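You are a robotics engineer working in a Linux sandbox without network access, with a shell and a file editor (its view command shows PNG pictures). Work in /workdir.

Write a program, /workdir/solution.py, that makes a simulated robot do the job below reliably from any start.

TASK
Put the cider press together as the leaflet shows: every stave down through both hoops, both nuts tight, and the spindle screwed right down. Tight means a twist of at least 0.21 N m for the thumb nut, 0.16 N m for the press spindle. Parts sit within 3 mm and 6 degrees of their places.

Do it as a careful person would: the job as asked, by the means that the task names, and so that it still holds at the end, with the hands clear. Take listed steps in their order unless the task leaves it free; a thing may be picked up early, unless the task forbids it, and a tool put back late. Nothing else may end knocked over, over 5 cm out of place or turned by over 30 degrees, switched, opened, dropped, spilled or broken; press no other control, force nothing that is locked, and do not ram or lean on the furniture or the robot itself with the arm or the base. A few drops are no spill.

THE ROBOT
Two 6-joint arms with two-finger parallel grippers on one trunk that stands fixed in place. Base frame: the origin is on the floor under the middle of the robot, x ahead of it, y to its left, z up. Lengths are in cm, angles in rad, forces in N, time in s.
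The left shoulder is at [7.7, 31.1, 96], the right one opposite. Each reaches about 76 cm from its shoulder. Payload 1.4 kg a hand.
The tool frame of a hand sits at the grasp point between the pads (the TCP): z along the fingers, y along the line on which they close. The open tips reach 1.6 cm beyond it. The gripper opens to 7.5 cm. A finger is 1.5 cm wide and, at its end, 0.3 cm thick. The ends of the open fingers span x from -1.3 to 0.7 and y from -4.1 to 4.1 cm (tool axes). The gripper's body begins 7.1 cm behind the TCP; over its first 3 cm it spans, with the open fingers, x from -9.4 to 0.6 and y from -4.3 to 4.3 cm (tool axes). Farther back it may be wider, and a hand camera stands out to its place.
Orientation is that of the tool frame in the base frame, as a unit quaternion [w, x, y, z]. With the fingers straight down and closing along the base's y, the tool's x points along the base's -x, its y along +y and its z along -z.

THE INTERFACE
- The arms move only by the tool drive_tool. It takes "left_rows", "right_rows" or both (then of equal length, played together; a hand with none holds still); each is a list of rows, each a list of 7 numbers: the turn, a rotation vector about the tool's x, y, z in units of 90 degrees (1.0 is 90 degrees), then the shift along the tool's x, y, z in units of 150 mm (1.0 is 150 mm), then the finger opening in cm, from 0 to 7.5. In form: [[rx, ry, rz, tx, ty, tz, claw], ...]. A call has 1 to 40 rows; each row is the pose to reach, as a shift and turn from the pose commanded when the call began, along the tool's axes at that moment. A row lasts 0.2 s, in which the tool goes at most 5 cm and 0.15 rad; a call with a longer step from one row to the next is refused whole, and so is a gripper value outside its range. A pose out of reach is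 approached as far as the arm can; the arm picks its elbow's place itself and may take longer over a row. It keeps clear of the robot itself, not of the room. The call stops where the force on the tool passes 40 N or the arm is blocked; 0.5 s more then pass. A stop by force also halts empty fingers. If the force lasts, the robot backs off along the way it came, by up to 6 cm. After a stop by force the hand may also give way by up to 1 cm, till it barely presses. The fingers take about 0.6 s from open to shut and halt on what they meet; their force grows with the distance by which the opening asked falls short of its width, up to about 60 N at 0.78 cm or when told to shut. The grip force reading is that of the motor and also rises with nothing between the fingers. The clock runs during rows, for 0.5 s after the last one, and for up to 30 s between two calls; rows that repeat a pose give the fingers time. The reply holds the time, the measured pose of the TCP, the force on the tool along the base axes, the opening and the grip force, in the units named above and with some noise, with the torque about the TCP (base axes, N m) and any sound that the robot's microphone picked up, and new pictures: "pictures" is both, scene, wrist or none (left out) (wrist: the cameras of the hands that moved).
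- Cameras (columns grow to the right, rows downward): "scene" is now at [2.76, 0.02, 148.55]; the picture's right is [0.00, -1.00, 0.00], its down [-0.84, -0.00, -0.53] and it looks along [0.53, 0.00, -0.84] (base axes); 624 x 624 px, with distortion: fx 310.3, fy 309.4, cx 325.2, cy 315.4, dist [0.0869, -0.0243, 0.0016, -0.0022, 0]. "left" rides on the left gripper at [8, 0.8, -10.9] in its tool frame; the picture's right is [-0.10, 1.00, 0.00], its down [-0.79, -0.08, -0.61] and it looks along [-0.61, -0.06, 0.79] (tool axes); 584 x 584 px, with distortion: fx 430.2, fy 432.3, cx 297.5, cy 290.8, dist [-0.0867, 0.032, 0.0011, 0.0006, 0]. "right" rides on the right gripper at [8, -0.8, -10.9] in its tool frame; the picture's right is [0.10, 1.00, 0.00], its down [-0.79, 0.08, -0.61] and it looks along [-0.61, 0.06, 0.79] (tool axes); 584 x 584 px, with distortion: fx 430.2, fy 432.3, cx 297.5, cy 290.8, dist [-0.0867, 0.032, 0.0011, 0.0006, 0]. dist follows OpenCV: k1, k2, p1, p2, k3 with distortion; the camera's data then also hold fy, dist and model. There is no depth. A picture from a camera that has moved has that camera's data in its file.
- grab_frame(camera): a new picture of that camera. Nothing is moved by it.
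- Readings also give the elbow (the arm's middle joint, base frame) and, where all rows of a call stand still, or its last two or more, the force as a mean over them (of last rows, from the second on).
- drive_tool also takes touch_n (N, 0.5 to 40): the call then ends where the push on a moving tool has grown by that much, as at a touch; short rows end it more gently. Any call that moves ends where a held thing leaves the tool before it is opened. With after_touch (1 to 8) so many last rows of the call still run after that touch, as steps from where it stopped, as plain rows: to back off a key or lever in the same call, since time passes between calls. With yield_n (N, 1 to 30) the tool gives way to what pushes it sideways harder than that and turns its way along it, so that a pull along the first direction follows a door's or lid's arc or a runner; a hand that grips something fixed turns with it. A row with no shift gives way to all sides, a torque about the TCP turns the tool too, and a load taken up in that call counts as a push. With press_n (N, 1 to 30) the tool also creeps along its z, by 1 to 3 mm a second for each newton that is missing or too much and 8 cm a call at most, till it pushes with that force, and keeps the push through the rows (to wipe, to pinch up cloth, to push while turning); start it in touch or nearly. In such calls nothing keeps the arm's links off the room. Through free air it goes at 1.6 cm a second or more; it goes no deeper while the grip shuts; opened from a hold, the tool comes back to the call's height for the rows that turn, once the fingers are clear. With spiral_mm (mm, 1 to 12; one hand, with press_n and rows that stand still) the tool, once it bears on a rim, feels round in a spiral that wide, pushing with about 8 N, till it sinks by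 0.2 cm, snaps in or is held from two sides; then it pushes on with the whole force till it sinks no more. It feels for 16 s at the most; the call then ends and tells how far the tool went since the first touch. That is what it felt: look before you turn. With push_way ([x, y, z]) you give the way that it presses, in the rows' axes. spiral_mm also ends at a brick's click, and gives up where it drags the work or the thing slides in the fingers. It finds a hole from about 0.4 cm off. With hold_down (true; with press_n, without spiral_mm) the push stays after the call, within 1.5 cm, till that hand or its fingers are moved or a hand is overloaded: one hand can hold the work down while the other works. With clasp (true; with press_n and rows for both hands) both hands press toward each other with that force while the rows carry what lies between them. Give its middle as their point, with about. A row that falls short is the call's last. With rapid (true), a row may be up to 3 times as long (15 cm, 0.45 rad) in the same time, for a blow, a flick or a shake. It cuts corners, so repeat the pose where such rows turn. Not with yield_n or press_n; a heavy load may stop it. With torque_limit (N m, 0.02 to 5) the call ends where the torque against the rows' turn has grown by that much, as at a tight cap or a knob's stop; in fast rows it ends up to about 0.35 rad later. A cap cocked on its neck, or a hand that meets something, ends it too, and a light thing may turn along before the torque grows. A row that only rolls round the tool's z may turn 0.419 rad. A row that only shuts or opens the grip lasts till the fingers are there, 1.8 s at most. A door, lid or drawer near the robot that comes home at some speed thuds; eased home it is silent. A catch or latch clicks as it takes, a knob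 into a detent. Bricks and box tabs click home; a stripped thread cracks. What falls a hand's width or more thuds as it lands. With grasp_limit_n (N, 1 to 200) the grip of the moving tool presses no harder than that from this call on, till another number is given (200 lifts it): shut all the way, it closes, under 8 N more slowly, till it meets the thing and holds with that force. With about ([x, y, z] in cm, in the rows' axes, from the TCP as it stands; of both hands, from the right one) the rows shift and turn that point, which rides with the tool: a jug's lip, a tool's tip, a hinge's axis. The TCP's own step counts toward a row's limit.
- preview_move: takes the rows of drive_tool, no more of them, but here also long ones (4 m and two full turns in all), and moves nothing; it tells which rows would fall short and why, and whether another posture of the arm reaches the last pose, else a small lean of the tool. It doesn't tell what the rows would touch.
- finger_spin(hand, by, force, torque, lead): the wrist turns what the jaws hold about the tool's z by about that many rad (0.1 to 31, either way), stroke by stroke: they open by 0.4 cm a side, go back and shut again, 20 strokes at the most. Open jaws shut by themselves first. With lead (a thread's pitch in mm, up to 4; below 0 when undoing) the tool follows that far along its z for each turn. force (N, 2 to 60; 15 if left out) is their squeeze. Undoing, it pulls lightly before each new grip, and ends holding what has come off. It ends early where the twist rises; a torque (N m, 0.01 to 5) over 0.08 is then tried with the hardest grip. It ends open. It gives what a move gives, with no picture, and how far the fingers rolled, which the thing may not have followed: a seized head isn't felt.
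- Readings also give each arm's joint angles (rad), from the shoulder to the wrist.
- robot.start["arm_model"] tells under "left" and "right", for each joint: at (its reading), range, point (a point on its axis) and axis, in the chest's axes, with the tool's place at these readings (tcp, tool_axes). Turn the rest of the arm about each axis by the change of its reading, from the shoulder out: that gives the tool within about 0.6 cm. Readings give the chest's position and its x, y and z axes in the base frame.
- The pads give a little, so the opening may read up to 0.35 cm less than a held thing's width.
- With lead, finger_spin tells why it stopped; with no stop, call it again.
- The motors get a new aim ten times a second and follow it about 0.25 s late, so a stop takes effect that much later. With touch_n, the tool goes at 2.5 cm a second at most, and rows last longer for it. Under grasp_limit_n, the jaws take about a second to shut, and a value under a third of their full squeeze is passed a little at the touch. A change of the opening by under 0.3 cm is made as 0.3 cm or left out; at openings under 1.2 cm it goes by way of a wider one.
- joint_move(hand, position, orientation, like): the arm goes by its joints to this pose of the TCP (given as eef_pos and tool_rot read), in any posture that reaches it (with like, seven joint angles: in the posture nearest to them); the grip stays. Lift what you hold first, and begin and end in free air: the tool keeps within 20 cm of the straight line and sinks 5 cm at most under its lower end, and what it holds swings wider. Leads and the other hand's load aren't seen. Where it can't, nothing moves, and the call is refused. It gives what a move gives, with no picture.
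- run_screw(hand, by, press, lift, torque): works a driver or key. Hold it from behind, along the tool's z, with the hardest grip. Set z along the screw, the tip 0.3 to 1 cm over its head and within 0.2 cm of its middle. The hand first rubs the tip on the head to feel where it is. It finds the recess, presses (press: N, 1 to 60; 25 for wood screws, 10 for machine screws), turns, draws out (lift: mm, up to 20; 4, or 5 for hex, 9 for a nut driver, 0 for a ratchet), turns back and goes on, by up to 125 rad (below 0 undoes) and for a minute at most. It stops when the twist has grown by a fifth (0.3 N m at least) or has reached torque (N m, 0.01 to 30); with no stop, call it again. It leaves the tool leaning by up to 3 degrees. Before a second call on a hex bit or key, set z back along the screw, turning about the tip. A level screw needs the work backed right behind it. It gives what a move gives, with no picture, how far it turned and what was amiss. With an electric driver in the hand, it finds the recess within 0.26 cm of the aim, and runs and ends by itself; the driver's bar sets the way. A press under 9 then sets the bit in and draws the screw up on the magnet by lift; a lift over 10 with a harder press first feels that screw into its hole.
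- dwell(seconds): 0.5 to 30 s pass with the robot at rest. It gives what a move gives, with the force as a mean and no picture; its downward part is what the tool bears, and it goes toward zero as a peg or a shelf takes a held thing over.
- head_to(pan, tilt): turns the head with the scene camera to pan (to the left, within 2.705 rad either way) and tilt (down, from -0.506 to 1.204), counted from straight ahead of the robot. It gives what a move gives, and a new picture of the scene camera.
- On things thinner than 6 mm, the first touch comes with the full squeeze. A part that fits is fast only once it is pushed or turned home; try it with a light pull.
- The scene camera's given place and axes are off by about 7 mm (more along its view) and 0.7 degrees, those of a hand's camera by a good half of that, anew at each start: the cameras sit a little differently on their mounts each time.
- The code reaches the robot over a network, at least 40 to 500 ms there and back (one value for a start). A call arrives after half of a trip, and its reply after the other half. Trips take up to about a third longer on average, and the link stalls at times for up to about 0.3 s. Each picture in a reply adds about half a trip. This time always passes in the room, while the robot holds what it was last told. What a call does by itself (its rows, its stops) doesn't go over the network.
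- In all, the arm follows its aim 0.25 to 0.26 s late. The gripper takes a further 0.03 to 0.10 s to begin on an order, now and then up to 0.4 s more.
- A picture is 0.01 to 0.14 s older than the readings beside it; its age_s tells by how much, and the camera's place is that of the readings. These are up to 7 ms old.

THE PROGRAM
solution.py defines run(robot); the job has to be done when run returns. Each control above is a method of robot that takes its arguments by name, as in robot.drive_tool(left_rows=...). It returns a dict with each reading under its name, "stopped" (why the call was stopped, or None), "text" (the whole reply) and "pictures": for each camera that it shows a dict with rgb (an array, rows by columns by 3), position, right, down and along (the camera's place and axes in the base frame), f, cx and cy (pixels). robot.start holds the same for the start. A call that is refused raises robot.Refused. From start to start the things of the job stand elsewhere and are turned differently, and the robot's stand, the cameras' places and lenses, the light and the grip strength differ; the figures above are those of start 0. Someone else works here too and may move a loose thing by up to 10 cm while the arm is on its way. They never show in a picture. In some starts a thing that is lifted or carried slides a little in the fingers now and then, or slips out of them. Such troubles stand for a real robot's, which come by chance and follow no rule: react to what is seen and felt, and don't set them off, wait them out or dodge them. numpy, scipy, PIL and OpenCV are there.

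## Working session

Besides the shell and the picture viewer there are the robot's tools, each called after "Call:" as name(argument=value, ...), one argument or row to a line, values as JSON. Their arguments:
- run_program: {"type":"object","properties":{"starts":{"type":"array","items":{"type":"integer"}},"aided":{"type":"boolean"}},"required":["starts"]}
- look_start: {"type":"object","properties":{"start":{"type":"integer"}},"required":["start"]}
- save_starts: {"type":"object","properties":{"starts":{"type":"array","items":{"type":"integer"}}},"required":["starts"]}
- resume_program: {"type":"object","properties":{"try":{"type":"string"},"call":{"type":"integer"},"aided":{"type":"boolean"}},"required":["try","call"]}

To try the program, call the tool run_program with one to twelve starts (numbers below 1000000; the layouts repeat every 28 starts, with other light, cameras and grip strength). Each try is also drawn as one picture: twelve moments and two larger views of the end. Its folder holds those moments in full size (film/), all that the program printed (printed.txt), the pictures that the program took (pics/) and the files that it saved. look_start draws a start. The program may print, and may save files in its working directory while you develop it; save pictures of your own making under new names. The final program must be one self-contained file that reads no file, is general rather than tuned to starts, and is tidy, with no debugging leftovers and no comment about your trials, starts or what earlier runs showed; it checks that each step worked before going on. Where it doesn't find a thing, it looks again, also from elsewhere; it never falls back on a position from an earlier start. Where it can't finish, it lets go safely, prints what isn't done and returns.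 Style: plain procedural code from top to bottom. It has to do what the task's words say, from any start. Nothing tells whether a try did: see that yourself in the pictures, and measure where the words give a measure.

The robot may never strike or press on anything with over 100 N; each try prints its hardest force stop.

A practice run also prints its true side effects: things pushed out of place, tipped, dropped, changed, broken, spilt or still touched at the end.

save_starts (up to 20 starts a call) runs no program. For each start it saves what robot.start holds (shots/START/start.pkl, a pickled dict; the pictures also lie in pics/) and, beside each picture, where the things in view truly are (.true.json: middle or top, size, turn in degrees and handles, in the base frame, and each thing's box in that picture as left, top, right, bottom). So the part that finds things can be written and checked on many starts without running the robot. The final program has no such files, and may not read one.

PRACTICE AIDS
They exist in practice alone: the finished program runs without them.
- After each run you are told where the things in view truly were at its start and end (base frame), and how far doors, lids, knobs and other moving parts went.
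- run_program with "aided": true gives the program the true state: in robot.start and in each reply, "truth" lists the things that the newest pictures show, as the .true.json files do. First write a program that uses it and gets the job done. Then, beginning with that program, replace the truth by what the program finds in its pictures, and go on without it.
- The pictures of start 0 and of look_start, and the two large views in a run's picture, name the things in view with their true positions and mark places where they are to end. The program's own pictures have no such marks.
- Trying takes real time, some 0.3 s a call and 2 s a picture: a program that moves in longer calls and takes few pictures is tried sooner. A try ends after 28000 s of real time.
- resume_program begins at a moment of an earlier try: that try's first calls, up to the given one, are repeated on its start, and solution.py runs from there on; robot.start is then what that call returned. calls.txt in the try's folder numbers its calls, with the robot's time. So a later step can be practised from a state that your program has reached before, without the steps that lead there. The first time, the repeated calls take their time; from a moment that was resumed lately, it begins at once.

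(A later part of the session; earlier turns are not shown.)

```bash
cd /workdir && cat p/03_edges.py p/04_belief.py
```

```text
# ---------------------------------------------------------------- fitting solids to the edges in pictures

def camera(name, picture):
    rgb = picture['rgb'].astype(np.float32)
    planes = np.dstack([rgb.mean(2), rgb[..., 0] - rgb[..., 1], rgb[..., 2] - rgb[..., 1]])
    u, _, v = np.linalg.svd(np.array([picture['right'], picture['down'], picture['along']]).T)
    return dict(name=name, rgb=rgb, planes=cv2.GaussianBlur(planes, (0, 0), .7), size=np.array(rgb.shape[1::-1]),
                f=np.array([picture['f'], picture.get('fy', picture['f'])]), c=np.array([picture['cx'], picture['cy']]),
                dist=picture.get('dist', np.zeros(5)), given=pose(u @ v, picture['position']))


def to_pixel(cam, xy):
    k1, k2, p1, p2, k3 = cam['dist']
    x, y = xy[..., 0], xy[..., 1]
    r = np.minimum(x * x + y * y, 3)
    g = 1 + r * (k1 + r * (k2 + r * k3))
    bent = [x * g + 2 * p1 * x * y + p2 * (r + 2 * x * x), y * g + p1 * (r + 2 * y * y) + 2 * p2 * x * y]
    return np.stack(bent, -1) * cam['f'] + cam['c']


def flat(T, points):
    """Points as seen by an ideal camera of focal length 1 at T."""
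    P = (points - T[:3, 3]) @ T[:3, :3]
    return P[..., :2] / np.maximum(P[..., 2:], 1e-3)


def stage(T, bodies):
    """All solids of the bodies [(model, pose)] in the frame of a camera at T."""
    points, planes, owner = [], [], []
    for k, (m, B) in enumerate(bodies):
        D = inv(T) @ B
        n = m['planes'][:, :3] @ D[:3, :3].T
        points.append(carried(D, m['points']))
        planes.append(np.c_[n, m['planes'][:, 3] - n @ D[:3, 3]])
        owner += [k] * len(m['paint'])
    npoints, nplanes, paint = (np.concatenate([m[key] for m, _ in bodies]) for key in ('npoints', 'nplanes', 'paint'))
    P, at = np.vstack(points), np.cumsum(npoints) - npoints
    xy = P[:, :2] / np.maximum(P[:, 2:], 1e-2)
    low, high = np.minimum.reduceat(xy, at), np.maximum.reduceat(xy, at)
    low[np.maximum.reduceat(P[:, 2], at) < .5] = 1e9
    return dict(points=points, planes=np.vstack(planes), nplanes=nplanes, first=np.cumsum(nplanes) - nplanes,
                low=low, high=high, paint=paint, owner=np.array(owner))


def cast(st, xy):
    """Depth, solid (-1: none) and face normal that the rays through xy meet first."""
    depth, which, normal = np.full(len(xy), 1e4), np.full(len(xy), -1), np.zeros((len(xy), 3))
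    x, y = xy[:, :1], xy[:, 1:]
    ray, solid = np.nonzero((x > st['low'][:, 0]) & (x < st['high'][:, 0]) & (y > st['low'][:, 1]) & (y < st['high'][:, 1]))
    if len(ray):
        n = st['nplanes'][solid]
        at = np.cumsum(n) - n
        index = np.arange(n.sum()) + np.repeat(st['first'][solid] - at, n)
        way, plane = xy[np.repeat(ray, n)], st['planes'][index]
        slope = plane[:, 0] * way[:, 0] + plane[:, 1] * way[:, 1] + plane[:, 2]
        t = -plane[:, 3] / np.where(slope == 0, 1e-12, slope)
        entries = np.where(slope < 0, t, -1e9)
        enter, leave = np.maximum.reduceat(entries, at), np.minimum.reduceat(np.where(slope < 0, 1e9, t), at)
        face = np.maximum.reduceat(np.where(entries == np.repeat(enter, n), index, 0), at)
        hit = np.flatnonzero((enter < leave) & (enter > .5))
        hit = hit[np.argsort(-enter[hit])]
        depth[ray[hit]], which[ray[hit]], normal[ray[hit]] = enter[hit], solid[hit], st['planes'][face[hit], :3]
    return depth, which, normal


def outline(cam, T, bodies, count, gap):
    """Points, gap pixels apart, on the visible edges of the first count bodies."""
    st, f, found = stage(T, bodies), cam['f'][0], []
    for k, (m, B) in enumerate(bodies[:count]):
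        A, E = st['points'][k][m['ends'].T]
        front = np.einsum('ekj,ej->ek', m['normals'], (inv(B) @ T)[:3, 3] - m['points'][m['ends'][:, 0]]) > 0
        sharp = np.einsum('ej,ej->e', m['normals'][:, 0], m['normals'][:, 1]) < .85
        e = np.flatnonzero(((front[:, 0] != front[:, 1]) | (front[:, 0] & sharp)) & (A[:, 2] > 2) & (E[:, 2] > 2))
        n = np.minimum(norm(A[e, :2] / A[e, 2:] - E[e, :2] / E[e, 2:]) * f / gap + (e * .618) % 1, 150).astype(int)
        along = (np.arange(n.sum()) - np.repeat(np.cumsum(n) - n, n) + .5) / np.repeat(n, n)
        e = np.repeat(e, n)
        found.append((A[e] + along[:, None] * (E[e] - A[e]), E[e] - A[e], np.full(len(e), k)))
    P, way, body = (np.concatenate(a) for a in zip(*found))
    uv = to_pixel(cam, P[:, :2] / P[:, 2:])
    P, way, body, uv = (a[((uv > 4) & (uv < cam['size'] - 5)).all(1)] for a in (P, way, body, uv))
    xy = P[:, :2] / P[:, 2:]
    tangent = unit(way[:, :2] - xy * way[:, 2:])
    n = tangent[:, ::-1] * [-1, 1]
    depth, which, normal = (np.array(np.split(a, 2)) for a in cast(st, np.vstack([xy - n * .9 / f, xy + n * .9 / f])))
    paint = np.where(which >= 0, st['paint'][which], GREEN)
    tol = .12 + P[:, 2] * 4 / f
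    own = (which >= 0) & (st['owner'][which] == body) & (depth < P[:, 2] + 4 * tol)
    shows = ((normal[0] * normal[1]).sum(1) < .88) | (np.abs(depth[0] - depth[1]) > 2.5 * tol) | (paint[0] != paint[1])
    keep = (depth.min(0) > P[:, 2] - tol) & own.any(0) & shows
    gain = norm(to_pixel(cam, xy + n / f) - uv) * f / P[:, 2]
    out = dict(point=carried(T, P), uv=uv, n=unit(to_pixel(cam, xy + tangent / f) - uv)[:, ::-1] * [-1, 1], body=body,
               paint=paint.T, slope=np.c_[n, -(n * xy).sum(1)] * gain[:, None] @ T[:3, :3].T)
    return {key: value[keep] for key, value in out.items()}


def edge_peaks(cam, edge, reach):
    """Across each outline point, pixel by pixel: how much like the expected edge a peak there is, and its exact offset."""
    t = np.arange(-reach - 2, reach + 3.)
    across = edge['uv'][:, None] + t[:, None] * edge['n'][:, None]
    aside = edge['n'][:, None, ::-1] * [1, -1]
    taps = [cv2.remap(cam['planes'], (across + k * aside).astype(np.float32), None, cv2.INTER_LINEAR,
                      borderMode=cv2.BORDER_REPLICATE) for k in (-1.5, 0, 1.5)]
    line, weight = sum(taps) / 3, np.array([1, 1.3, .8], np.float32)
    step = (line[:, 2:] - line[:, :-2]) / 2 * weight
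    size, lengthwise = norm(step), norm((taps[2] - taps[0])[:, 1:-1] / 3 * weight)
    a, b = PAINT[edge['paint'].T]
    most, least = np.maximum(a[:, 3], b[:, 3]), np.minimum(a[:, 3], b[:, 3])
    trust = np.c_[np.minimum(most, 2 * least + .2 * (most == 1)), np.ones((len(a), 2))]
    want, step = (b - a)[:, :3] * trust * weight, step * trust[:, None]
    agree = np.einsum('itk,ik->it', step, unit(want)) / np.sqrt(norm(step) ** 2 + 1)
    sure = np.clip(norm(want) / 80, 0, 1)[:, None]
    strength = size / (cv2.blur(line[..., 0], (9, 1))[:, 1:-1] + 60) * 210
    score = strength / (strength + 7) * np.clip(1 - sure * (.9 - agree), 0, 1)
    score = score * size ** 2 / (size ** 2 + 4 * lengthwise ** 2 + 1e-6)
    left, mid, right = size[:, :-2], size[:, 1:-1], size[:, 2:]
    peak = (mid > left) & (mid >= right) & (strength[:, 1:-1] > 1.8)
    offset = t[2:-2] + np.where(peak, .5 * (left - right) / np.minimum(left - 2 * mid + right, -1e-6), 0)
    return np.where(peak, score[:, 1:-1], 0), offset


def pull_table(score, offset, sigma):
    """For each whole-pixel offset: where the best peak within about sigma is, and its worth."""
    k, n = int(np.ceil(2.5 * sigma)), score.shape[1]
    t = np.arange(n) - (n - 1) / 2
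    best, worth, target = np.zeros(score.shape), np.zeros(score.shape), np.tile(t, (len(score), 1))
    score, offset = (np.pad(a, ((0, 0), (k, k))) for a in (score, offset))
    for j in range(2 * k + 1):
        s, o = score[:, j:j + n], offset[:, j:j + n]
        value = s * np.exp(-.5 * ((o - t) / sigma) ** 2)
        better = value > best
        best, worth, target = np.where(better, value, best), np.where(better, s, worth), np.where(better, o, target)
    return target, worth


def pulls(table, shift, sigma):
    """How far and how strongly the picture pulls at outline points that have been shifted."""
    target, worth = table
    n = target.shape[1]
    i = np.clip(np.rint(shift + (n - 1) / 2).astype(int), 0, n - 1) + np.arange(len(target)) * n
    rest = target.ravel()[i] - shift
    return rest, worth.ravel()[i] * np.exp(-.5 * (rest / sigma) ** 2)


def lever(edge, about):
    return np.c_[edge['slope'], np.cross(edge['point'] - about, edge['slope'])]


def match(cams, bodies, rest, L):
    """Moves cameras and bodies till the bodies' edges fit the pictures.

    Their twists (cameras first) are L @ u, for u of unit variance; rest(cam, T) gives all else that may hide them.
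    Returns u, what the pictures tell about u, and for each body its number of outline points and their mean worth.
    """
    u, spread, count = np.zeros(L.shape[1]), 1., len(bodies)
    for sweep in range(4):
        d = (L @ u).reshape(-1, 6)
        placed = [(m, twisted(T, d[len(cams) + k])) for k, (m, T) in enumerate(bodies)]
        origins, edges, rows = np.array([T[:3, 3] for _, T in placed]), [], []
        for i, cam in enumerate(cams):
            T = twisted(cam['T'], d[i])
            edge = outline(cam, T, placed + rest(cam, T), count, cam['f'][0] / (60 if sweep == 0 else 90))
            J = np.zeros((len(edge['uv']), len(d), 6))
            J[:, i] = -lever(edge, T[:3, 3])
            J[np.arange(len(J)), len(cams) + edge['body']] = lever(edge, origins[edge['body']])
            edges.append(edge)
            rows.append(J.reshape(-1, d.size) @ L)
        J, body = np.vstack(rows), np.concatenate([edge['body'] for edge in edges])
        if len(J) < 6:
            return u, np.zeros((len(u), len(u))), np.zeros(count), np.zeros(count)
        wide = spread * max(np.percentile(norm(J[body == k]), 80) for k in np.unique(body))
        search = sweep < 2 and wide > 1
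        reach = int(np.clip(2.5 * wide + 4, 5, 70)) if search else 5
        peaks = [edge_peaks(cam, edge, reach) for cam, edge in zip(cams, edges) if len(edge['uv'])]
        score, offset = (np.vstack(a) for a in zip(*peaks))
        tries = int(np.clip(12 * wide, 30, 200)) if search else 0
        U = np.vstack([0 * u, RANDOM.normal(size=(tries, len(u))) * spread * RANDOM.uniform(.3, 1.2, (tries, 1))])
        for sigma in [s for s in (8, 4) if search and s < 1.2 * wide] + [2] * (sweep < 3) + [1]:
            table, noise = pull_table(score, offset, sigma), (2. * sigma) ** 2
            if len(U) > 1:
                gain = np.linalg.inv(.4 * J.T @ J / noise + np.eye(len(u)))
                for _ in range(6):
                    r, w = pulls(table, U @ J.T, sigma)
                    U = U + ((w * r) @ J / noise - u - U) @ gain
                worth = pulls(table, U @ J.T, sigma)[1].sum(1) / 4 - norm(u + U) ** 2 / 2
                U = U[np.argsort(-worth)[:max(len(U) // 2, 8) if sigma > 1 else 1]]
            for _ in range(5 * (len(U) == 1)):
                r, w = pulls(table, J @ U[0], sigma)
                U = U + np.linalg.solve((J.T * w) @ J / noise + np.eye(len(u)), J.T @ (w * r) / noise - u - U[0])
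        u, spread = u + U[0], min(1., max(.2, 3 / max(wide, 1e-6)))
    w = pulls(table, J @ U[0], 1)[1]
    trace_match(cams, edges, w, J @ U[0])
    points = np.bincount(body, minlength=count)
    return u, (J.T * w) @ J / 4, points, np.bincount(body, w, count) / np.maximum(points, 1)


# ---------------------------------------------------------------- what is believed about arms, cameras and things

# An arm's errors: of its base, its joints' zeros, their give under weight, the load, the tool, and a rest that wanders.
BASE, ZEROS, GIVE, LOAD, TOOL, WANDER = np.split(np.arange(29), [6, 12, 16, 17, 23])
AT = {'left': np.arange(29), 'right': 29 + np.arange(29), 'scene': 58 + np.arange(6)}
STATE = np.zeros(64)
COV = np.zeros((64 + 6 * 24,) * 2)
THINGS = []
PIVOT = pose(p=[45, 0, 80])
WANDERS = np.repeat([.06, .002], 3)
MOUNT = {hand: pose(turn(EY, -.6595) @ turn(UP, np.pi / 2), [8, .8 * SIDE[hand], -11]) for hand in HANDS}
for _hand in HANDS:
    MOUNT[_hand][:3, :3] = turn(UP, .0977 * SIDE[_hand]) @ MOUNT[_hand][:3, :3]


def spread(shift, angle, lift=None, lean=None):
    """Covariance of a twist; lift and lean, where given, hold for the height and for turns about level axes."""
    lift, lean = shift if lift is None else lift, angle if lean is None else lean
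    return np.diag([shift, shift, lift, lean, lean, angle]) ** 2


def begin(robot):
    NOW.update(robot=robot, command={}, opening={}, calm={}, reading={}, walls=[], ghosts=[], table=None, green=False, tint={})
    THINGS.clear()
    COV[:], STATE[:] = 0, 0
    bases = np.r_[AT['left'][BASE], AT['right'][BASE]]
    COV[np.ix_(bases, bases)] = np.kron(np.ones((2, 2)), spread(.6, .009))
    COV[np.ix_(AT['scene'], AT['scene'])] = spread(.7, .012)
    for hand in HANDS:
        STATE[AT[hand][GIVE]] = .001, .0095, .0145, .0145
        COV[AT[hand], AT[hand]] += np.r_[[.25] * 3, [.004] * 3, [.015] * 3, .045, .045, .06, .002, .004, .007, .01, 0,
                                         [.08] * 3, [.004] * 3, WANDERS] ** 2
    take_readings(robot.start)
    for hand in HANDS:
        NOW['command'][hand], NOW['opening'][hand], NOW['calm'][hand] = NOW['reading'][hand], 7.5, 0


def take_readings(reply):
    NOW['reply'] = reply
    for hand in HANDS:
        T = pose(Rotation.from_quat(np.roll(reply[hand + '_tool_rot'], -1)).as_matrix(), reply[hand + '_eef_pos'])
        way = twist_to(NOW['reading'].get(hand, T), T)
        fade(hand, np.exp(-norm(way[:3]) / 12 - norm(way[3:]) / .8))
        NOW['reading'][hand] = T


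def fade(hand, share):
    """Keeps only a share of what is known about an arm's wandering error."""
    at = AT[hand][WANDER]
    STATE[at] *= share
    COV[at] *= share
    COV[:, at] *= share
    COV[at, at] += (1 - share ** 2) * WANDERS ** 2


def width(hand):
    return NOW['reply'][hand + '_gripper_width']


def droop(hand, q, x):
    return x[ZEROS] + np.insert(x[GIVE] * weight_torques(hand, q, x[LOAD][0]), [0, 4], 0, -1)


def tool(hand, x=None):
    """Where the tool truly is."""
    x = STATE[AT[hand]] if x is None else x
    q = inverse(hand, NOW['reading'][hand])
    T = twisted(PIVOT, x[BASE]) @ inv(PIVOT) @ forward(hand, q + droop(hand, q, x)) @ twisted(np.eye(4), x[TOOL])
    return twisted(T, x[WANDER])


def angles_for(hand, T):
    """The joint readings at which the tool truly is at T."""
    x = STATE[AT[hand]]
    bare = inverse(hand, PIVOT @ inv(twisted(PIVOT, x[BASE])) @ twisted(T, -x[WANDER]) @ inv(twisted(np.eye(4), x[TOOL])))
    return bare - droop(hand, bare - droop(hand, bare, x), x)


def ease(hand, T):
    return slack(angles_for(hand, T))


def tool_slopes(hand, point):
    """How the twist, about point, of what rides on a tool depends on the state."""
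    x, H = STATE[AT[hand]], np.zeros((6, len(COV)))
    T = tool(hand)
    H[:, AT[hand]] = twist_at(T[:3, 3], point) @ np.transpose([twist_to(T, tool(hand, x + e)) for e in 1e-4 * np.eye(len(x))]) / 1e-4
    return H


def new_thing(kind, T=np.eye(4), on=None):
    THINGS.append(dict(kind=kind, at=len(STATE) + 6 * len(THINGS) + np.arange(6), T=T, on=on, hand=None, seat=None,
                       lost=True, was=None, checked=False))
    return THINGS[-1]


def settle_thing(thing, T, cov, on=None, hand=None):
    """Believes a thing to be at T, forgetting all else about it. One that is on another shares that one's errors;
    for one in a hand, T is in the tool's frame."""
    at = thing['at']
    COV[at], COV[:, at] = 0, 0
    if on:
        M = twist_at(on['T'][:3, 3], T[:3, 3])
        COV[at] = M @ COV[on['at']]
        COV[:, at] = COV[:, on['at']] @ M.T
    thing.update(T=T, on=on, hand=hand, lost=False)
    M = twist_at(pivot(thing), T[:3, 3])
    COV[np.ix_(at, at)] += M @ cov @ M.T


def pivot(thing):
    """The point about which a thing is likely to turn: the grip if it is held, else its middle."""
    return UP if thing['hand'] else carried(thing['T'], [MODEL[thing['kind']]['middle']])[0]


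def of_kind(kind):
    return [thing for thing in THINGS if thing['kind'] == kind]


def with_riders(thing):
    return [thing] + [rider for other in THINGS if other['on'] is thing for rider in with_riders(other)]


def base_of(thing):
    return base_of(thing['on']) if thing['on'] else thing


def press():
    return with_riders(of_kind('pan')[0])


def held(hand):
    return next((thing for thing in THINGS if thing['hand'] == hand), None)


def where(thing):
    return tool(thing['hand']) @ thing['T'] if thing['hand'] else thing['T']


def doubt(thing, cov):
    """Allows for a thing having moved, together with all that is on it."""
    M = np.zeros((len(COV), 6))
    for other in with_riders(thing):
        M[other['at']] = twist_at(pivot(thing), other['T'][:3, 3])
    COV[:] += M @ cov @ M.T


def thing_slopes(thing):
    hand = thing['hand']
    H = tool_slopes(hand, where(thing)[:3, 3]) if hand else np.zeros((6, len(COV)))
    H[:, thing['at']] = both(tool(hand)[:3, :3]) if hand else np.eye(6)
    if thing['kind'] in ROUND:
        axis = where(thing)[:3, 2]
        H[3:] -= np.outer(axis, axis) @ H[3:]
    return H


def camera_pose(cam):
    if cam['name'] == 'scene':
        return cam['given'] @ twisted(np.eye(4), STATE[AT['scene']])
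    return tool(cam['name']) @ MOUNT[cam['name']]


def camera_slopes(cam):
    if cam['name'] != 'scene':
        return tool_slopes(cam['name'], cam['T'][:3, 3])
    H = np.zeros((6, len(COV)))
    H[:, AT['scene']] = both(cam['T'][:3, :3])
    return H


def snap(name):
    cam = camera(name, NOW['robot'].grab_frame(camera=name)['pictures'][name])
    cam['T'] = camera_pose(cam)
    return cam


def hand_bodies(hand, T):
    jaws = {s: T @ pose(p=s * EY * width(hand) / 2) for s in (-1, 1)}
    return [(part[s], jaws[s]) for part in (FINGER, KNUCKLE) for s in (-1, 1)] + [(PALM[hand], T)]


def arm_bodies(hand):
    T = tool(hand)
    points, wrist, _ = chain(hand, inverse(hand, T))
    ways = unit(np.diff(points[:3], axis=0))
    links = [pose(np.c_[np.cross(wrist[:, 1], way), wrist[:, 1], way], start) for start, way in zip(points, ways)]
    return hand_bodies(hand, T) + [(MODEL['wrist'], pose(wrist, points[3]))] + [(MODEL['link'], link) for link in links]


def bodies_of(things):
    return [(MODEL[thing['kind']], where(thing)) for thing in things]


def others_than(group):
    return [thing for thing in THINGS if not thing['lost'] and not any(thing is member for member in group)]


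def see(cams, group, least=.3, judges=1):
    """Fits a group of things to fresh pictures and, if the first few of them fit well enough, believes the result.

    Each thing's 'points' and 'worth' then tell how much of its outline showed and how well that fitted.
    """
    for cam in cams:
        cam['T'] = camera_pose(cam)
    H = np.vstack([camera_slopes(cam) for cam in cams] + [thing_slopes(thing) for thing in group])
    blur = np.tile([.015, .015, .015, .0008, .0008, .0008], len(cams) + len(group))
    values, vectors = np.linalg.eigh(H @ COV @ H.T + np.diag(blur ** 2))
    still, arms = bodies_of(others_than(group)), {hand: arm_bodies(hand) for hand in HANDS}

    def rest(cam, T):
        if cam['name'] == 'scene':
            return still + arms['left'] + arms['right']
        return still + arms[OTHER[cam['name']]] + hand_bodies(cam['name'], T @ inv(MOUNT[cam['name']]))[:5]

    u, told, points, worth = match(cams, bodies_of(group), rest, vectors * np.sqrt(values))
    worth /= [FAINT.get(thing['kind'], 1) for thing in group]
    for thing, n, w in zip(group, points, worth):
        thing.update(points=n, worth=w)
    trace_see(cams, group, points, worth, u)
    if points[:judges].sum() < 10 or np.average(worth[:judges], weights=points[:judges]) < least:
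        return False
    K = COV @ H.T @ (vectors / np.sqrt(values))
    change = K @ u
    COV[:] -= K @ (np.eye(len(u)) - np.linalg.inv(np.eye(len(u)) + told)) @ K.T
    COV[:] = (COV + COV.T) / 2
    STATE[:] += change[:len(STATE)]
    for thing in THINGS:
        thing['T'] = twisted(thing['T'], change[thing['at']])
    trace_belief(group)
    return True


def fit_mount(cams, start):
    """Finds how a hand's camera sits on its mount, from the open fingers in its pictures."""
    hand = cams[0]['name']
    bodies = hand_bodies(hand, np.eye(4))
    L = np.vstack([np.sqrt(spread(.35, .004))] * len(cams) + [np.zeros((12, 6))])
    u = match([dict(cam, T=start) for cam in cams], bodies[:2], lambda cam, T: bodies[2:], L)[0]
    MOUNT[hand] = twisted(start, L[:6] @ u)
```

```bash
cd /workdir && cat p/05_moves.py p/06_find.py
```

```text
# ---------------------------------------------------------------- keeping clear

def standing(skip=()):
    """All that stands about, as [(prisms, pose)]. Ghosts are what a plan has to leave room for."""
    things = [(BULK[thing['kind']], thing['T']) for thing in others_than(skip) if not thing['hand']]
    return things + NOW['walls'] + NOW['ghosts'] + [(BULK['trunk'], np.eye(4))]


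def obstacles(skip=()):
    return prism_set(standing(skip))


def prism_set(placed):
    prisms = np.vstack([p for p, _ in placed])
    frames = np.array([T @ pose(p=[x, y, (bottom + top) / 2]) for p, T in placed for x, y, bottom, top in p[:, :4]])
    half = np.c_[prisms[:, 4:6] + prisms[:, 6:7], (prisms[:, 3] - prisms[:, 2]) / 2]
    return dict(prisms=prisms, frames=frames, half=half, extent=(np.abs(frames[:, :3, :3]) @ half[..., None])[..., 0])


def gaps(points, radii, room, far=3.):
    """The gap between balls and the nearest prism of room, counted up to far."""
    P, r = points.reshape(-1, 3), np.broadcast_to(radii, points.shape[:-1]).ravel()
    gap = np.full(len(P), far)
    for prism, frame, half, extent in zip(room['prisms'], room['frames'], room['half'], room['extent']):
        near = np.flatnonzero(P[:, 2] - r < frame[2, 3] + extent[2] + far)
        near = near[(np.abs(P[near, :2] - frame[:2, 3]) < extent[:2] + far + r[near, None]).all(1)]
        if len(near):
            local = np.abs((P[near] - frame[:3, 3]) @ frame[:3, :3])
            out = local[:, :2] - prism[4:6]
            side = norm(np.maximum(out, 0)) + np.minimum(out.max(1), 0) - prism[6]
            out = np.c_[np.maximum(side, -side - prism[7]), local[:, 2] - half[2]]
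            gap[near] = np.minimum(gap[near], norm(np.maximum(out, 0)) + np.minimum(out.max(1), 0) - r[near])
    return gap.reshape(points.shape[:-1])


def arm_balls(hand, T, opening):
    """Balls that fill hand, wrist and forearm with the tool at the poses T."""
    balls = BALLS[hand]
    points, wrist, _ = chain(hand, inverse(hand, T))
    own = balls[:, :3] + np.multiply.outer(opening, balls[:, 4:] * EY / 2)
    joint = carried(pose(wrist, points[..., 3, :]), [[-6.3, 0, 0], [-3.5, 0, -6], [0, 0, -7.4]])
    forearm = points[..., 2:3, :] + (points[..., 1:2, :] - points[..., 2:3, :]) * np.linspace(.2, 1, 5)[:, None]
    return np.concatenate([carried(T, own), joint, forearm], -2), np.r_[balls[:, 3], 4, 3.3, 4, [4.2] * 5]


def clearance(hand, T, opening, room, cargo=None, partner=None):
    """The least gap that the arm, and points that it carries, keep with the tool at the poses T."""
    points, radii = arm_balls(hand, T, opening)
    if cargo is not None:
        points, radii = np.concatenate([points, carried(T, cargo)], -2), np.r_[radii, np.zeros(len(cargo))]
    gap = np.minimum(gaps(points, radii, room), points[..., 2] - radii - TABLE).min(-1)
    if partner is not None:
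        theirs, sizes = partner
        coarse = (radii > .9) | (np.arange(len(radii)) % 4 == 0)
        points, radii = points[..., coarse, :], radii[coarse]
        apart = norm(points)[..., None] ** 2 + norm(theirs) ** 2 - 2 * points @ theirs.T
        gap = np.minimum(gap, (np.sqrt(np.maximum(apart, 0)) - radii[:, None] - sizes).min((-1, -2)) - 2)
    return gap


def cargo_of(hand):
    thing = held(hand)
    return carried(thing['T'], SKIN[thing['kind']]) if thing else None


def as_partner(hand, poses=None):
    """Balls that fill an arm where it is, or at each of some poses."""
    poses = tool(hand)[None] if poses is None else poses
    points, radii = arm_balls(hand, poses, width(hand))
    coarse = (radii > .9) | (np.arange(len(radii)) % 4 == 0)
    points, radii = points[:, coarse].reshape(-1, 3), np.tile(radii[coarse], len(poses))
    if held(hand):
        cargo = carried(poses, cargo_of(hand)).reshape(-1, 3)
        points, radii = np.vstack([points, cargo]), np.r_[radii, np.zeros(len(cargo))]
    return points, radii


def route(hand, goal, opening):
    """Tool poses between which the arm gets to goal by its joints without touching anything, or None."""
    start, room, cargo, partner = tool(hand), obstacles(), cargo_of(hand), as_partner(OTHER[hand])
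    ends = np.array([start, goal])
    near_ends = np.minimum(clearance(hand, ends, opening, room, cargo, partner), 1.5) - .15
    vias = [raised(backed(T, back), up) for T in ends for back, up in ((0, 3), (0, 7), (0, 12), (0, 17), (5, 0), (5, 5), (10, 4), (7, 11))]
    middle = inverse(hand, ends)[:, 0]
    for count in (12, 60):
        towards = RANDOM.uniform(middle.min() - .3, middle.max() + .3, count)
        places = SHOULDER[hand] + turn(UP, towards)[:, :, 0] * RANDOM.uniform(26, 56, (count, 1)) + UP * RANDOM.uniform(2, 20, (count, 1))
        extra = pose(leaning(towards + RANDOM.normal(0, .5, count), RANDOM.uniform(.5, 1.3, count)), places)
        nodes = np.concatenate([np.array(vias), extra])
        nodes = nodes[ease(hand, nodes) > .03]
        nodes = np.concatenate([ends, nodes[clearance(hand, nodes, opening, room, cargo, partner) > 1.5]])
        q = inverse(hand, nodes)
        cost = norm((q[:, None] - q) * [45, 35, 30, 22, 22, 22]) + 4
        free = set()
        while True:
            before = dijkstra(cost, indices=0, return_predecessors=True)[1]
            if before[1] < 0:
                break
            path = [1]
            while path[0]:
                path.insert(0, before[path[0]])
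            for a, b in zip(path, path[1:]):
                if (a, b) not in free:
                    T = forward(hand, np.linspace(q[a], q[b], int(cost[a, b] / 1.5)))
                    away = norm(T[:, None, :3, 3] - ends[:, :3, 3])
                    if (clearance(hand, T, opening, room, cargo, partner) < np.minimum((near_ends + .2 * away).min(1), 1.5)).any():
                        cost[a, b] = cost[b, a] = 0
                        break
                    free.add((a, b))
            else:
                return nodes[path]
    return None


# ---------------------------------------------------------------- moving

def paced(at, step, angle=.13):
    """Poses at(0..1), a row apart, that start and end gently."""
    for n in range(1, 400):
        speed = np.minimum(np.minimum(np.arange(n), np.arange(n)[::-1]) + 1, 3)
        T = at(np.r_[0, np.cumsum(speed) / speed.sum()])
        turns = norm(rotvec(T[1:, :3, :3] @ np.swapaxes(T[:-1, :3, :3], 1, 2)))
        if norm(np.diff(T[:, :3, 3], axis=0)).max() <= step and turns.max() <= angle:
            return list(T[1:])


def straight(A, B, step=1.5):
    return paced(lambda s: twisted(A, np.outer(s, twist_to(A, B))), step)


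def rows_for(hand, commands, opening):
    D = inv(NOW['command'][hand]) @ commands
    return np.c_[rotvec(D[:, :3, :3]) / (np.pi / 2), D[:, :3, 3] / 15, np.full(len(D), opening)].tolist()


def play(commands, free=True, **options):
    """Plays commanded poses {hand: poses}. Returns why the robot stopped on the way, if it did."""
    for k in range(0, max(len(T) for T in commands.values()), 40):
        rows = {hand + '_rows': rows_for(hand, T[k:k + 40], NOW['opening'][hand]) for hand, T in commands.items()}
        reply = NOW['robot'].drive_tool(**rows, **options)
        take_readings(reply)
        stopped = reply['stopped'] or next((key for key in reply if 'out of reach' in key), None)
        for hand, T in commands.items():
            last = T[k:k + 40][-1]
            NOW['calm'][hand] = 0 if stopped else NOW['calm'][hand] + free
            trust = 1 if stopped else free * max(1 / (NOW['calm'][hand] + 1), .12)
            NOW['command'][hand] = twisted(last, trust * twist_to(last, NOW['reading'][hand]))
        trace_play(commands, reply, stopped, options)
        if stopped:
            return stopped
    return None


def commands_for(hand, poses, angle=.147):
    """The commands that truly bring the tool to poses; they leave the present command in small steps."""
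    T = np.concatenate([NOW['command'][hand][None], forward(hand, angles_for(hand, np.array(poses)))])
    return np.array([row for A, B in zip(T, T[1:]) for row in paced(lambda s: twisted(A, np.outer(s, twist_to(A, B))), 4.8, angle)])


def aimed(hand):
    """Where the tool would truly be if it were just where it was told to go."""
    return tool(hand) @ inv(NOW['reading'][hand]) @ NOW['command'][hand]


def glide(hand, goal, step=1.5, **options):
    """Moves the tool in a straight line."""
    return play({hand: commands_for(hand, straight(aimed(hand), goal, step) + [goal])}, **options)


def set_jaws(hand, opening, **options):
    NOW['opening'][hand] = opening
    return play({hand: np.array([NOW['command'][hand]] * 2)}, free=False, **options)


def park_poses(hand):
    towards, out, high = grid(SIDE[hand] * np.array([.95, .6, .2, -.3]), [30, 25], [6, 12])
    return pose(leaning(towards, .45), SHOULDER[hand] + turn(UP, towards)[:, :, 0] * out[:, None] + UP * high[:, None])


def make_way(hand, partner):
    """Parks an arm if it is near balls that the other one is going to fill."""
    room, opening = obstacles(), width(hand)
    if clearance(hand, tool(hand), opening, room, partner=partner) >= min(clearance(hand, tool(hand), opening, room), 1.5):
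        return
    poses = park_poses(hand)
    poses = poses[(ease(hand, poses) > .05) & (clearance(hand, poses, opening, room, partner=partner) > 1.5)]
    if not any(travel(hand, T, ask=False) for T in poses):
        raise RuntimeError('the arms are in each other\'s way')


def travel(hand, goal, opening=None, then=(), ask=True):
    """Takes the tool to goal round all obstacles, with room for the poses that it will then take. Tells whether it got there."""
    opening = NOW['opening'][hand] if opening is None else opening
    widest = width(hand) if held(hand) else max(opening, width(hand))
    if ease(hand, goal) < 0:
        return False
    if ask:
        make_way(OTHER[hand], as_partner(hand, np.array([goal, *then])))
    path = route(hand, goal, widest)
    if path is None and ask and travel(OTHER[hand], park_poses(OTHER[hand])[0], ask=False):
        path = route(hand, goal, widest)
    if path is None:
        return False
    q = inverse(hand, path)
    poses = [T for a, b in zip(q, q[1:]) for T in paced(lambda s: forward(hand, a + np.outer(s, b - a)), 3.5 if held(hand) else 4.4)]
    NOW['opening'][hand] = opening
    return not play({hand: commands_for(hand, poses + [goal])})


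def park():
    """Takes both hands up and aside."""
    for hand in HANDS:
        any(travel(hand, T, None if held(hand) else 7.5, ask=False) for T in park_poses(hand))


# ---------------------------------------------------------------- finding things by their colours

# For each paint, the ranges of log green, log red / green and log blue / green, taken against the table.
SHADES = np.array([[[-.36, .2], [-.1, .06], [-.06, .05]], [[-2, .3], [.55, 2], [-.3, .4]], [[-1, .35], [.17, .55], [-.4, -.02]],
                   [[-4, -.42], [-.1, .2], [-.08, .35]], [[-.9, .45], [.02, .22], [.07, .3]], [[-.8, .4], [-.05, .36], [-1.3, -.08]],
                   [[-1.3, -.2], [.2, .48], [-.25, .02]], [[-4, -.6], [-.1, 2], [-2, .4]], [[.02, 1], [.03, .3], [.05, .35]]])
ZOOM = 260.
CELLS = np.array([[x, y, TABLE] for y in np.arange(-130, 130.) for x in np.arange(-40, 140.)]).reshape(260, 180, 3)
# The ways in which things can rest: turns from upright.
RESTS = dict(stave=[0 * EX, 1.57 * EX, 1.57 * EY], sleeve=[0 * EX, 1.57 * EX], nut=[0 * EX, np.pi * EX, 1.57 * EX],
             plunger=[0 * EX, 1.864 * EX], spindle=[1.57 * EX, 1.28 * EX, np.pi * EX], beam=[0 * EX, 1.57 * EX, 2.8 * EX], hoop=[0 * EX, np.pi * EX])


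def add_colours(cam):
    """Adds an undistorted picture of how much each pixel looks like each paint."""
    cam['T'] = camera_pose(cam)
    if 'looks' in cam:
        return
    cam['mid'] = int(ZOOM * cam['size'][0] / cam['f'][0] / 1.9)
    axis = np.arange(-cam['mid'], cam['mid'] + 1) / ZOOM
    uv = to_pixel(cam, np.stack(np.meshgrid(axis, axis), -1)).astype(np.float32)
    r, g, b = cv2.split(np.log(cv2.remap(cv2.GaussianBlur(cam['rgb'], (0, 0), cam['f'][0] / 450), uv, None, cv2.INTER_LINEAR) + 5))
    shade = np.dstack([g, r - g, b - g])
    table = (g > 4.4) & (shade[..., 1:] < -.05).all(2)
    if table.sum() > 1500 or cam['name'] not in NOW['tint']:
        NOW['tint'][cam['name']] = np.median(shade[table], 0) if table.any() else np.array([5.2, -.12, -.17])
    shade -= NOW['tint'][cam['name']]
    table = (table & (np.abs(shade) < [.5, .08, .08]).all(2)).astype(np.float32)[..., None]
    shade -= cv2.blur(shade * table, (45, 45)) / (cv2.blur(table, (45, 45))[..., None] + .02)
    cam['looks'] = np.array([np.clip(.5 + np.minimum(shade - low, high - shade) / [.2, .05, .05], 0, 1).prod(2)
                             for low, high in SHADES.transpose(0, 2, 1)], np.float32)
    cam['looks'][BRASS] = np.maximum(cam['looks'][BRASS], .6 * cam['looks'][WHITE])
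    cam['beyond'] = g < 1.7


def pixels(cam, points):
    """Row and column of points in the undistorted picture."""
    xy = np.clip(np.rint(flat(cam['T'], points) * ZOOM + cam['mid']), 0, 2 * cam['mid']).astype(int)
    return xy[..., 1], xy[..., 0]


def drawn(cam, bodies, grow=0):
    """For each paint, the pixels of the undistorted picture that solids of that paint cover."""
    masks = np.zeros(cam['looks'].shape, np.uint8)
    for m, T in bodies:
        for corners, paint in zip(m['corners'], m['paint']):
            xy = np.clip(flat(cam['T'], carried(T, corners)), -20, 20)
            if (np.abs(xy) < 20).all(1).sum() > 2:
                xy -= unit(xy - xy.mean(0)) * .6 / ZOOM
                cv2.fillConvexPoly(masks[paint], cv2.convexHull(((xy * ZOOM + cam['mid']) * 8).astype(np.int32)), 1, cv2.LINE_8, 3)
    return np.array([cv2.dilate(mask, np.ones((2 * grow + 1,) * 2)) for mask in masks]) if grow else masks


def blind(cam):
    """The pixels of the undistorted picture that lie outside the real one or show the robot."""
    if cam['name'] == 'scene':
        robot = arm_bodies('left') + arm_bodies('right') + [(MODEL['trunk'], np.eye(4))]
    else:
        robot = hand_bodies(cam['name'], cam['T'] @ inv(MOUNT[cam['name']])) + arm_bodies(OTHER[cam['name']])
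    return cam['beyond'] | drawn(cam, robot, 6).any(0)


def map_table(cam):
    """Adds what a picture shows of the table to its outline, and walls off what lies beside and behind it."""
    add_colours(cam)
    at = pixels(cam, CELLS)
    NOW['green'] = np.where(blind(cam)[at], NOW['green'], cam['looks'][GREEN][at] > .6)
    _, labels, stats, _ = cv2.connectedComponentsWithStats(cv2.erode(NOW['green'].astype(np.uint8), np.ones((3, 3))))
    top = (labels > 0) & (stats[labels, 4] > 300)
    if top.any():
        centre, size, angle = cv2.minAreaRect(CELLS[top][:, :2].astype(np.float32))
        towards = np.radians(angle + 90 * (size[0] > size[1]))
        towards += np.pi * (np.cos(towards - heading(np.array(centre))) < 0)
        deep, wide = np.sort(size) / 2
        NOW['table'] = pose(turn(UP, towards), [*centre, TABLE]), np.array([deep, wide])
        walls = [(deep + 15, 0, 10, 150), (0, wide + 15, 150, 10), (0, -wide - 15, 150, 10)]
        NOW['walls'] = [(np.array([[x, y, -TABLE, 100, a, b, 0, 99] for x, y, a, b in walls]), NOW['table'][0])]


def inland(points):
    """How far points are inside the table's edges."""
    T, half = NOW['table']
    return (half - np.abs((points - T[:3, 3]) @ T[:3, :2])).min(-1)


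def evidence(cam):
    """For each paint and pixel: up to 1 if it looks like that paint and no known thing accounts for it, and -1 if it is table."""
    T, half = NOW['table']
    top = carried(T, np.transpose(grid(*(np.linspace(-h, h, 30) for h in half - 1), [0])))
    region = np.zeros(cam['beyond'].shape, np.uint8)
    cv2.fillConvexPoly(region, cv2.convexHull(np.transpose(pixels(cam, top)[::-1]).astype(np.int32)), 1)
    known = drawn(cam, bodies_of(others_than([])), 2)
    known[BROWN] = known[WOOD] = known[BROWN] | known[WOOD]
    looks, green = cam['looks'], cam['looks'][GREEN]
    explained = np.maximum((looks * known).max(0), .4 * known.any(0))
    signs = np.maximum(np.maximum(looks, .3 * (1 - green)) - explained, 0) - green * (1 - explained)
    signs[:WHITE, region == 0] = 0
    signs[np.arange(len(signs)) != BLACK] *= 1 - known[WHITE]
    return signs * ~blind(cam)


def likeness(cam, signs, bodies):
    """How well bodies account for the evidence, without leaving more of their colours around them."""
    masks = drawn(cam, bodies)
    masks[[GREEN, HOLE]] = 0
    inside = masks.any(0)
    around = (cv2.dilate(inside.astype(np.uint8), np.ones((9, 9))) > cv2.dilate(inside.astype(np.uint8), np.ones((3, 3))))
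    if not around.any():
        return 0.
    main = masks.sum((1, 2)).argmax()
    return np.where(masks[:, inside], signs[:, inside], -1).max(0).mean() - np.maximum(signs[main][around], 0).mean()


def floor_under(points):
    """The height of what a loose part would rest on at some points."""
    height = np.full(len(points), TABLE)
    for thing in others_than([]):
        if thing['kind'] in ('pan', 'rack'):
            _, _, _, top, a, b = BULK[thing['kind']][0, :6]
            height[(np.abs(carried(inv(thing['T']), points)[:, :2]) < [a, b]).all(1)] = TABLE + top
    return height


def resting(kind, way, middles, yaws):
    """Poses of a thing that rests in one way on some points."""
    corners = MODEL[kind]['points'] @ rot(way).T
    base = (corners.min(0) + corners.max(0)) / 2 * [1, 1, 0] + corners[:, 2].min() * UP
    return pose(turn(UP, yaws), middles) @ pose(rot(way), -base)


def guesses(cam, signs, kind, bodies, ways):
    """The likeliest poses of a thing, which with all that is on it is made up of bodies."""
    solids = [(carried(T, corners), paint, area) for m, T in bodies for corners, paint, area in zip(m['corners'], m['paint'], m['areas'])]
    share = np.array([area * (paint not in (GREEN, HOLE)) for _, paint, area in solids])
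    drawn_from = [solids[i] for i in np.searchsorted(np.cumsum(share) / share.sum(), np.arange(.005, 1, .01))]
    inner = np.array([RANDOM.dirichlet([1, 1, 1]) @ RANDOM.permutation(corners)[:3] for corners, _, _ in drawn_from])
    paints = np.array([paint for _, paint, _ in drawn_from])
    T, half = NOW['table']
    spots = carried(T, np.transpose(grid(*(np.arange(-h, h, .7) for h in half), [0])))
    spots = spots[norm(spots[:, None, :2] - [SHOULDER[hand][:2] for hand in HANDS]).min(1) < 90 + 20 * (kind == 'leaflet')]
    spots[:, 2] = floor_under(spots) if kind in MASS else TABLE
    found = []
    for way in ways:
        near = spots[np.maximum(signs[paints, *pixels(cam, carried(resting(kind, way, spots, 0.), inner))], 0).mean(1) > .08]
        yaws = [0.] if kind in ROUND and abs(rot(way)[2, 2]) > .9 else np.radians(np.arange(0, 360, 10))
        poses = np.array([resting(kind, way, near, yaw) for yaw in yaws])
        score = np.zeros(poses.shape[:2])
        for i, some in enumerate(poses):
            rows, columns = pixels(cam, carried(some, inner))
            area = rows.var(1) * columns.var(1) - ((rows * columns).mean(1) - rows.mean(1) * columns.mean(1)) ** 2
            score[i] = signs[paints, rows, columns].mean(1) * (np.abs(area) ** .25 * norm(near - cam['T'][:3, 3])) ** .7
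        for _ in range(10 * (len(near) > 0)):
            i, j = np.unravel_index(score.argmax(), score.shape)
            found.append((score[i, j], poses[i, j]))
            score[np.ix_(np.abs(wrapped(np.subtract(yaws, yaws[i]))) < .6, norm(near - near[j]) < 3)] = -1
    found.sort(key=lambda item: -item[0])
    return [T for score, T in found[:12] if score > .5 * found[0][0]]


def framed(cam, kind, T):
    """Tells whether nearly all of a thing lies inside a picture."""
    uv = to_pixel(cam, flat(cam['T'], carried(T, SKIN[kind])))
    return ((uv > 8) & (uv < cam['size'] - 8)).all(1).mean() > (.3 if kind == 'leaflet' else .9)


def spot(thing, cam, any_way=False):
    """Searches a picture for a lost thing with all that is on it, and tells whether it was found."""
    kind, group = thing['kind'], with_riders(thing)
    add_colours(cam)
    signs, own = evidence(cam), [(MODEL[other['kind']], inv(thing['T']) @ other['T']) for other in group]
    starts = [(T, None) for T in guesses(cam, signs, kind, own, RESTS.get(kind, [0 * EX])[:None if any_way else 1])]
    starts += [(raised(block['T'], .55), block) for block in of_kind('block') if kind == 'spindle' and not block['lost']]
    starts += [thing['was']] if thing['was'] else []
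    rest, best = bodies_of(others_than([])), (.55, None, None)
    for start, on in starts:
        bodies = [(m, start @ T) for m, T in own]
        middle = carried(start, [MODEL[kind]['middle']])[0]
        L = np.vstack([np.zeros((6, 6))] + [twist_at(middle, T[:3, 3]) @ np.sqrt(spread(.6, .12, .1, .01)) for _, T in bodies])
        u, _, points, worth = match([cam], bodies, lambda cam, T: rest, L)
        T = twisted(start, L[6:12] @ u)
        like, edges = likeness(cam, signs, [(m, T @ D) for m, D in own]), points @ worth / max(points.sum(), 1)
        trace_spot(kind, T, like, edges)
        if min(like, edges) > .2 and like + edges > best[0] and framed(cam, kind, T):
            best = like + edges, T, on
    _, T, on = best
    if T is not None:
        for other, (_, D) in zip(group, own):
            if other is thing:
                settle_thing(thing, T, spread(.06, .01) if on else spread(1.5, .05, .1 * any_way, .03 * any_way), on)
            else:
                settle_thing(other, T @ D, spread(.06, .01, .02), other['on'])
        see([cam], group + others_than(group), 0.)
    return T is not None


def lose(thing):
    for other in with_riders(thing):
        other['lost'] = True
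    thing.update(was=(thing['T'], thing['on']), on=None, seat=None)


def lost_things():
    return [thing for thing in THINGS if thing['lost'] and not thing['on']]


def review(cam, any_way=True):
    """Checks what is believed against a picture, and searches it for what is lost."""
    known = [thing for thing in others_than([]) if not thing['hand']]
    fitted = known and see([cam], known, .25, len(known))
    for thing in known if fitted and cam['name'] != 'scene' else []:
        if not thing['lost'] and framed(cam, thing['kind'], thing['T']) and norm(thing['T'][:3, 3] - cam['T'][:3, 3]) < 60:
            thing['checked'] |= thing['points'] >= 20 and thing['worth'] > .3
            if thing['points'] >= 30 and thing['worth'] < .2 and not thing['seat'] and thing['kind'] not in ('stave', 'leaflet'):
                trace('refuted', thing['kind'], thing['worth'], thing['points'])
                lose(thing)
    for thing in lost_things():
        if spot(thing, cam, any_way):
            thing['checked'] = cam['name'] != 'scene'
```

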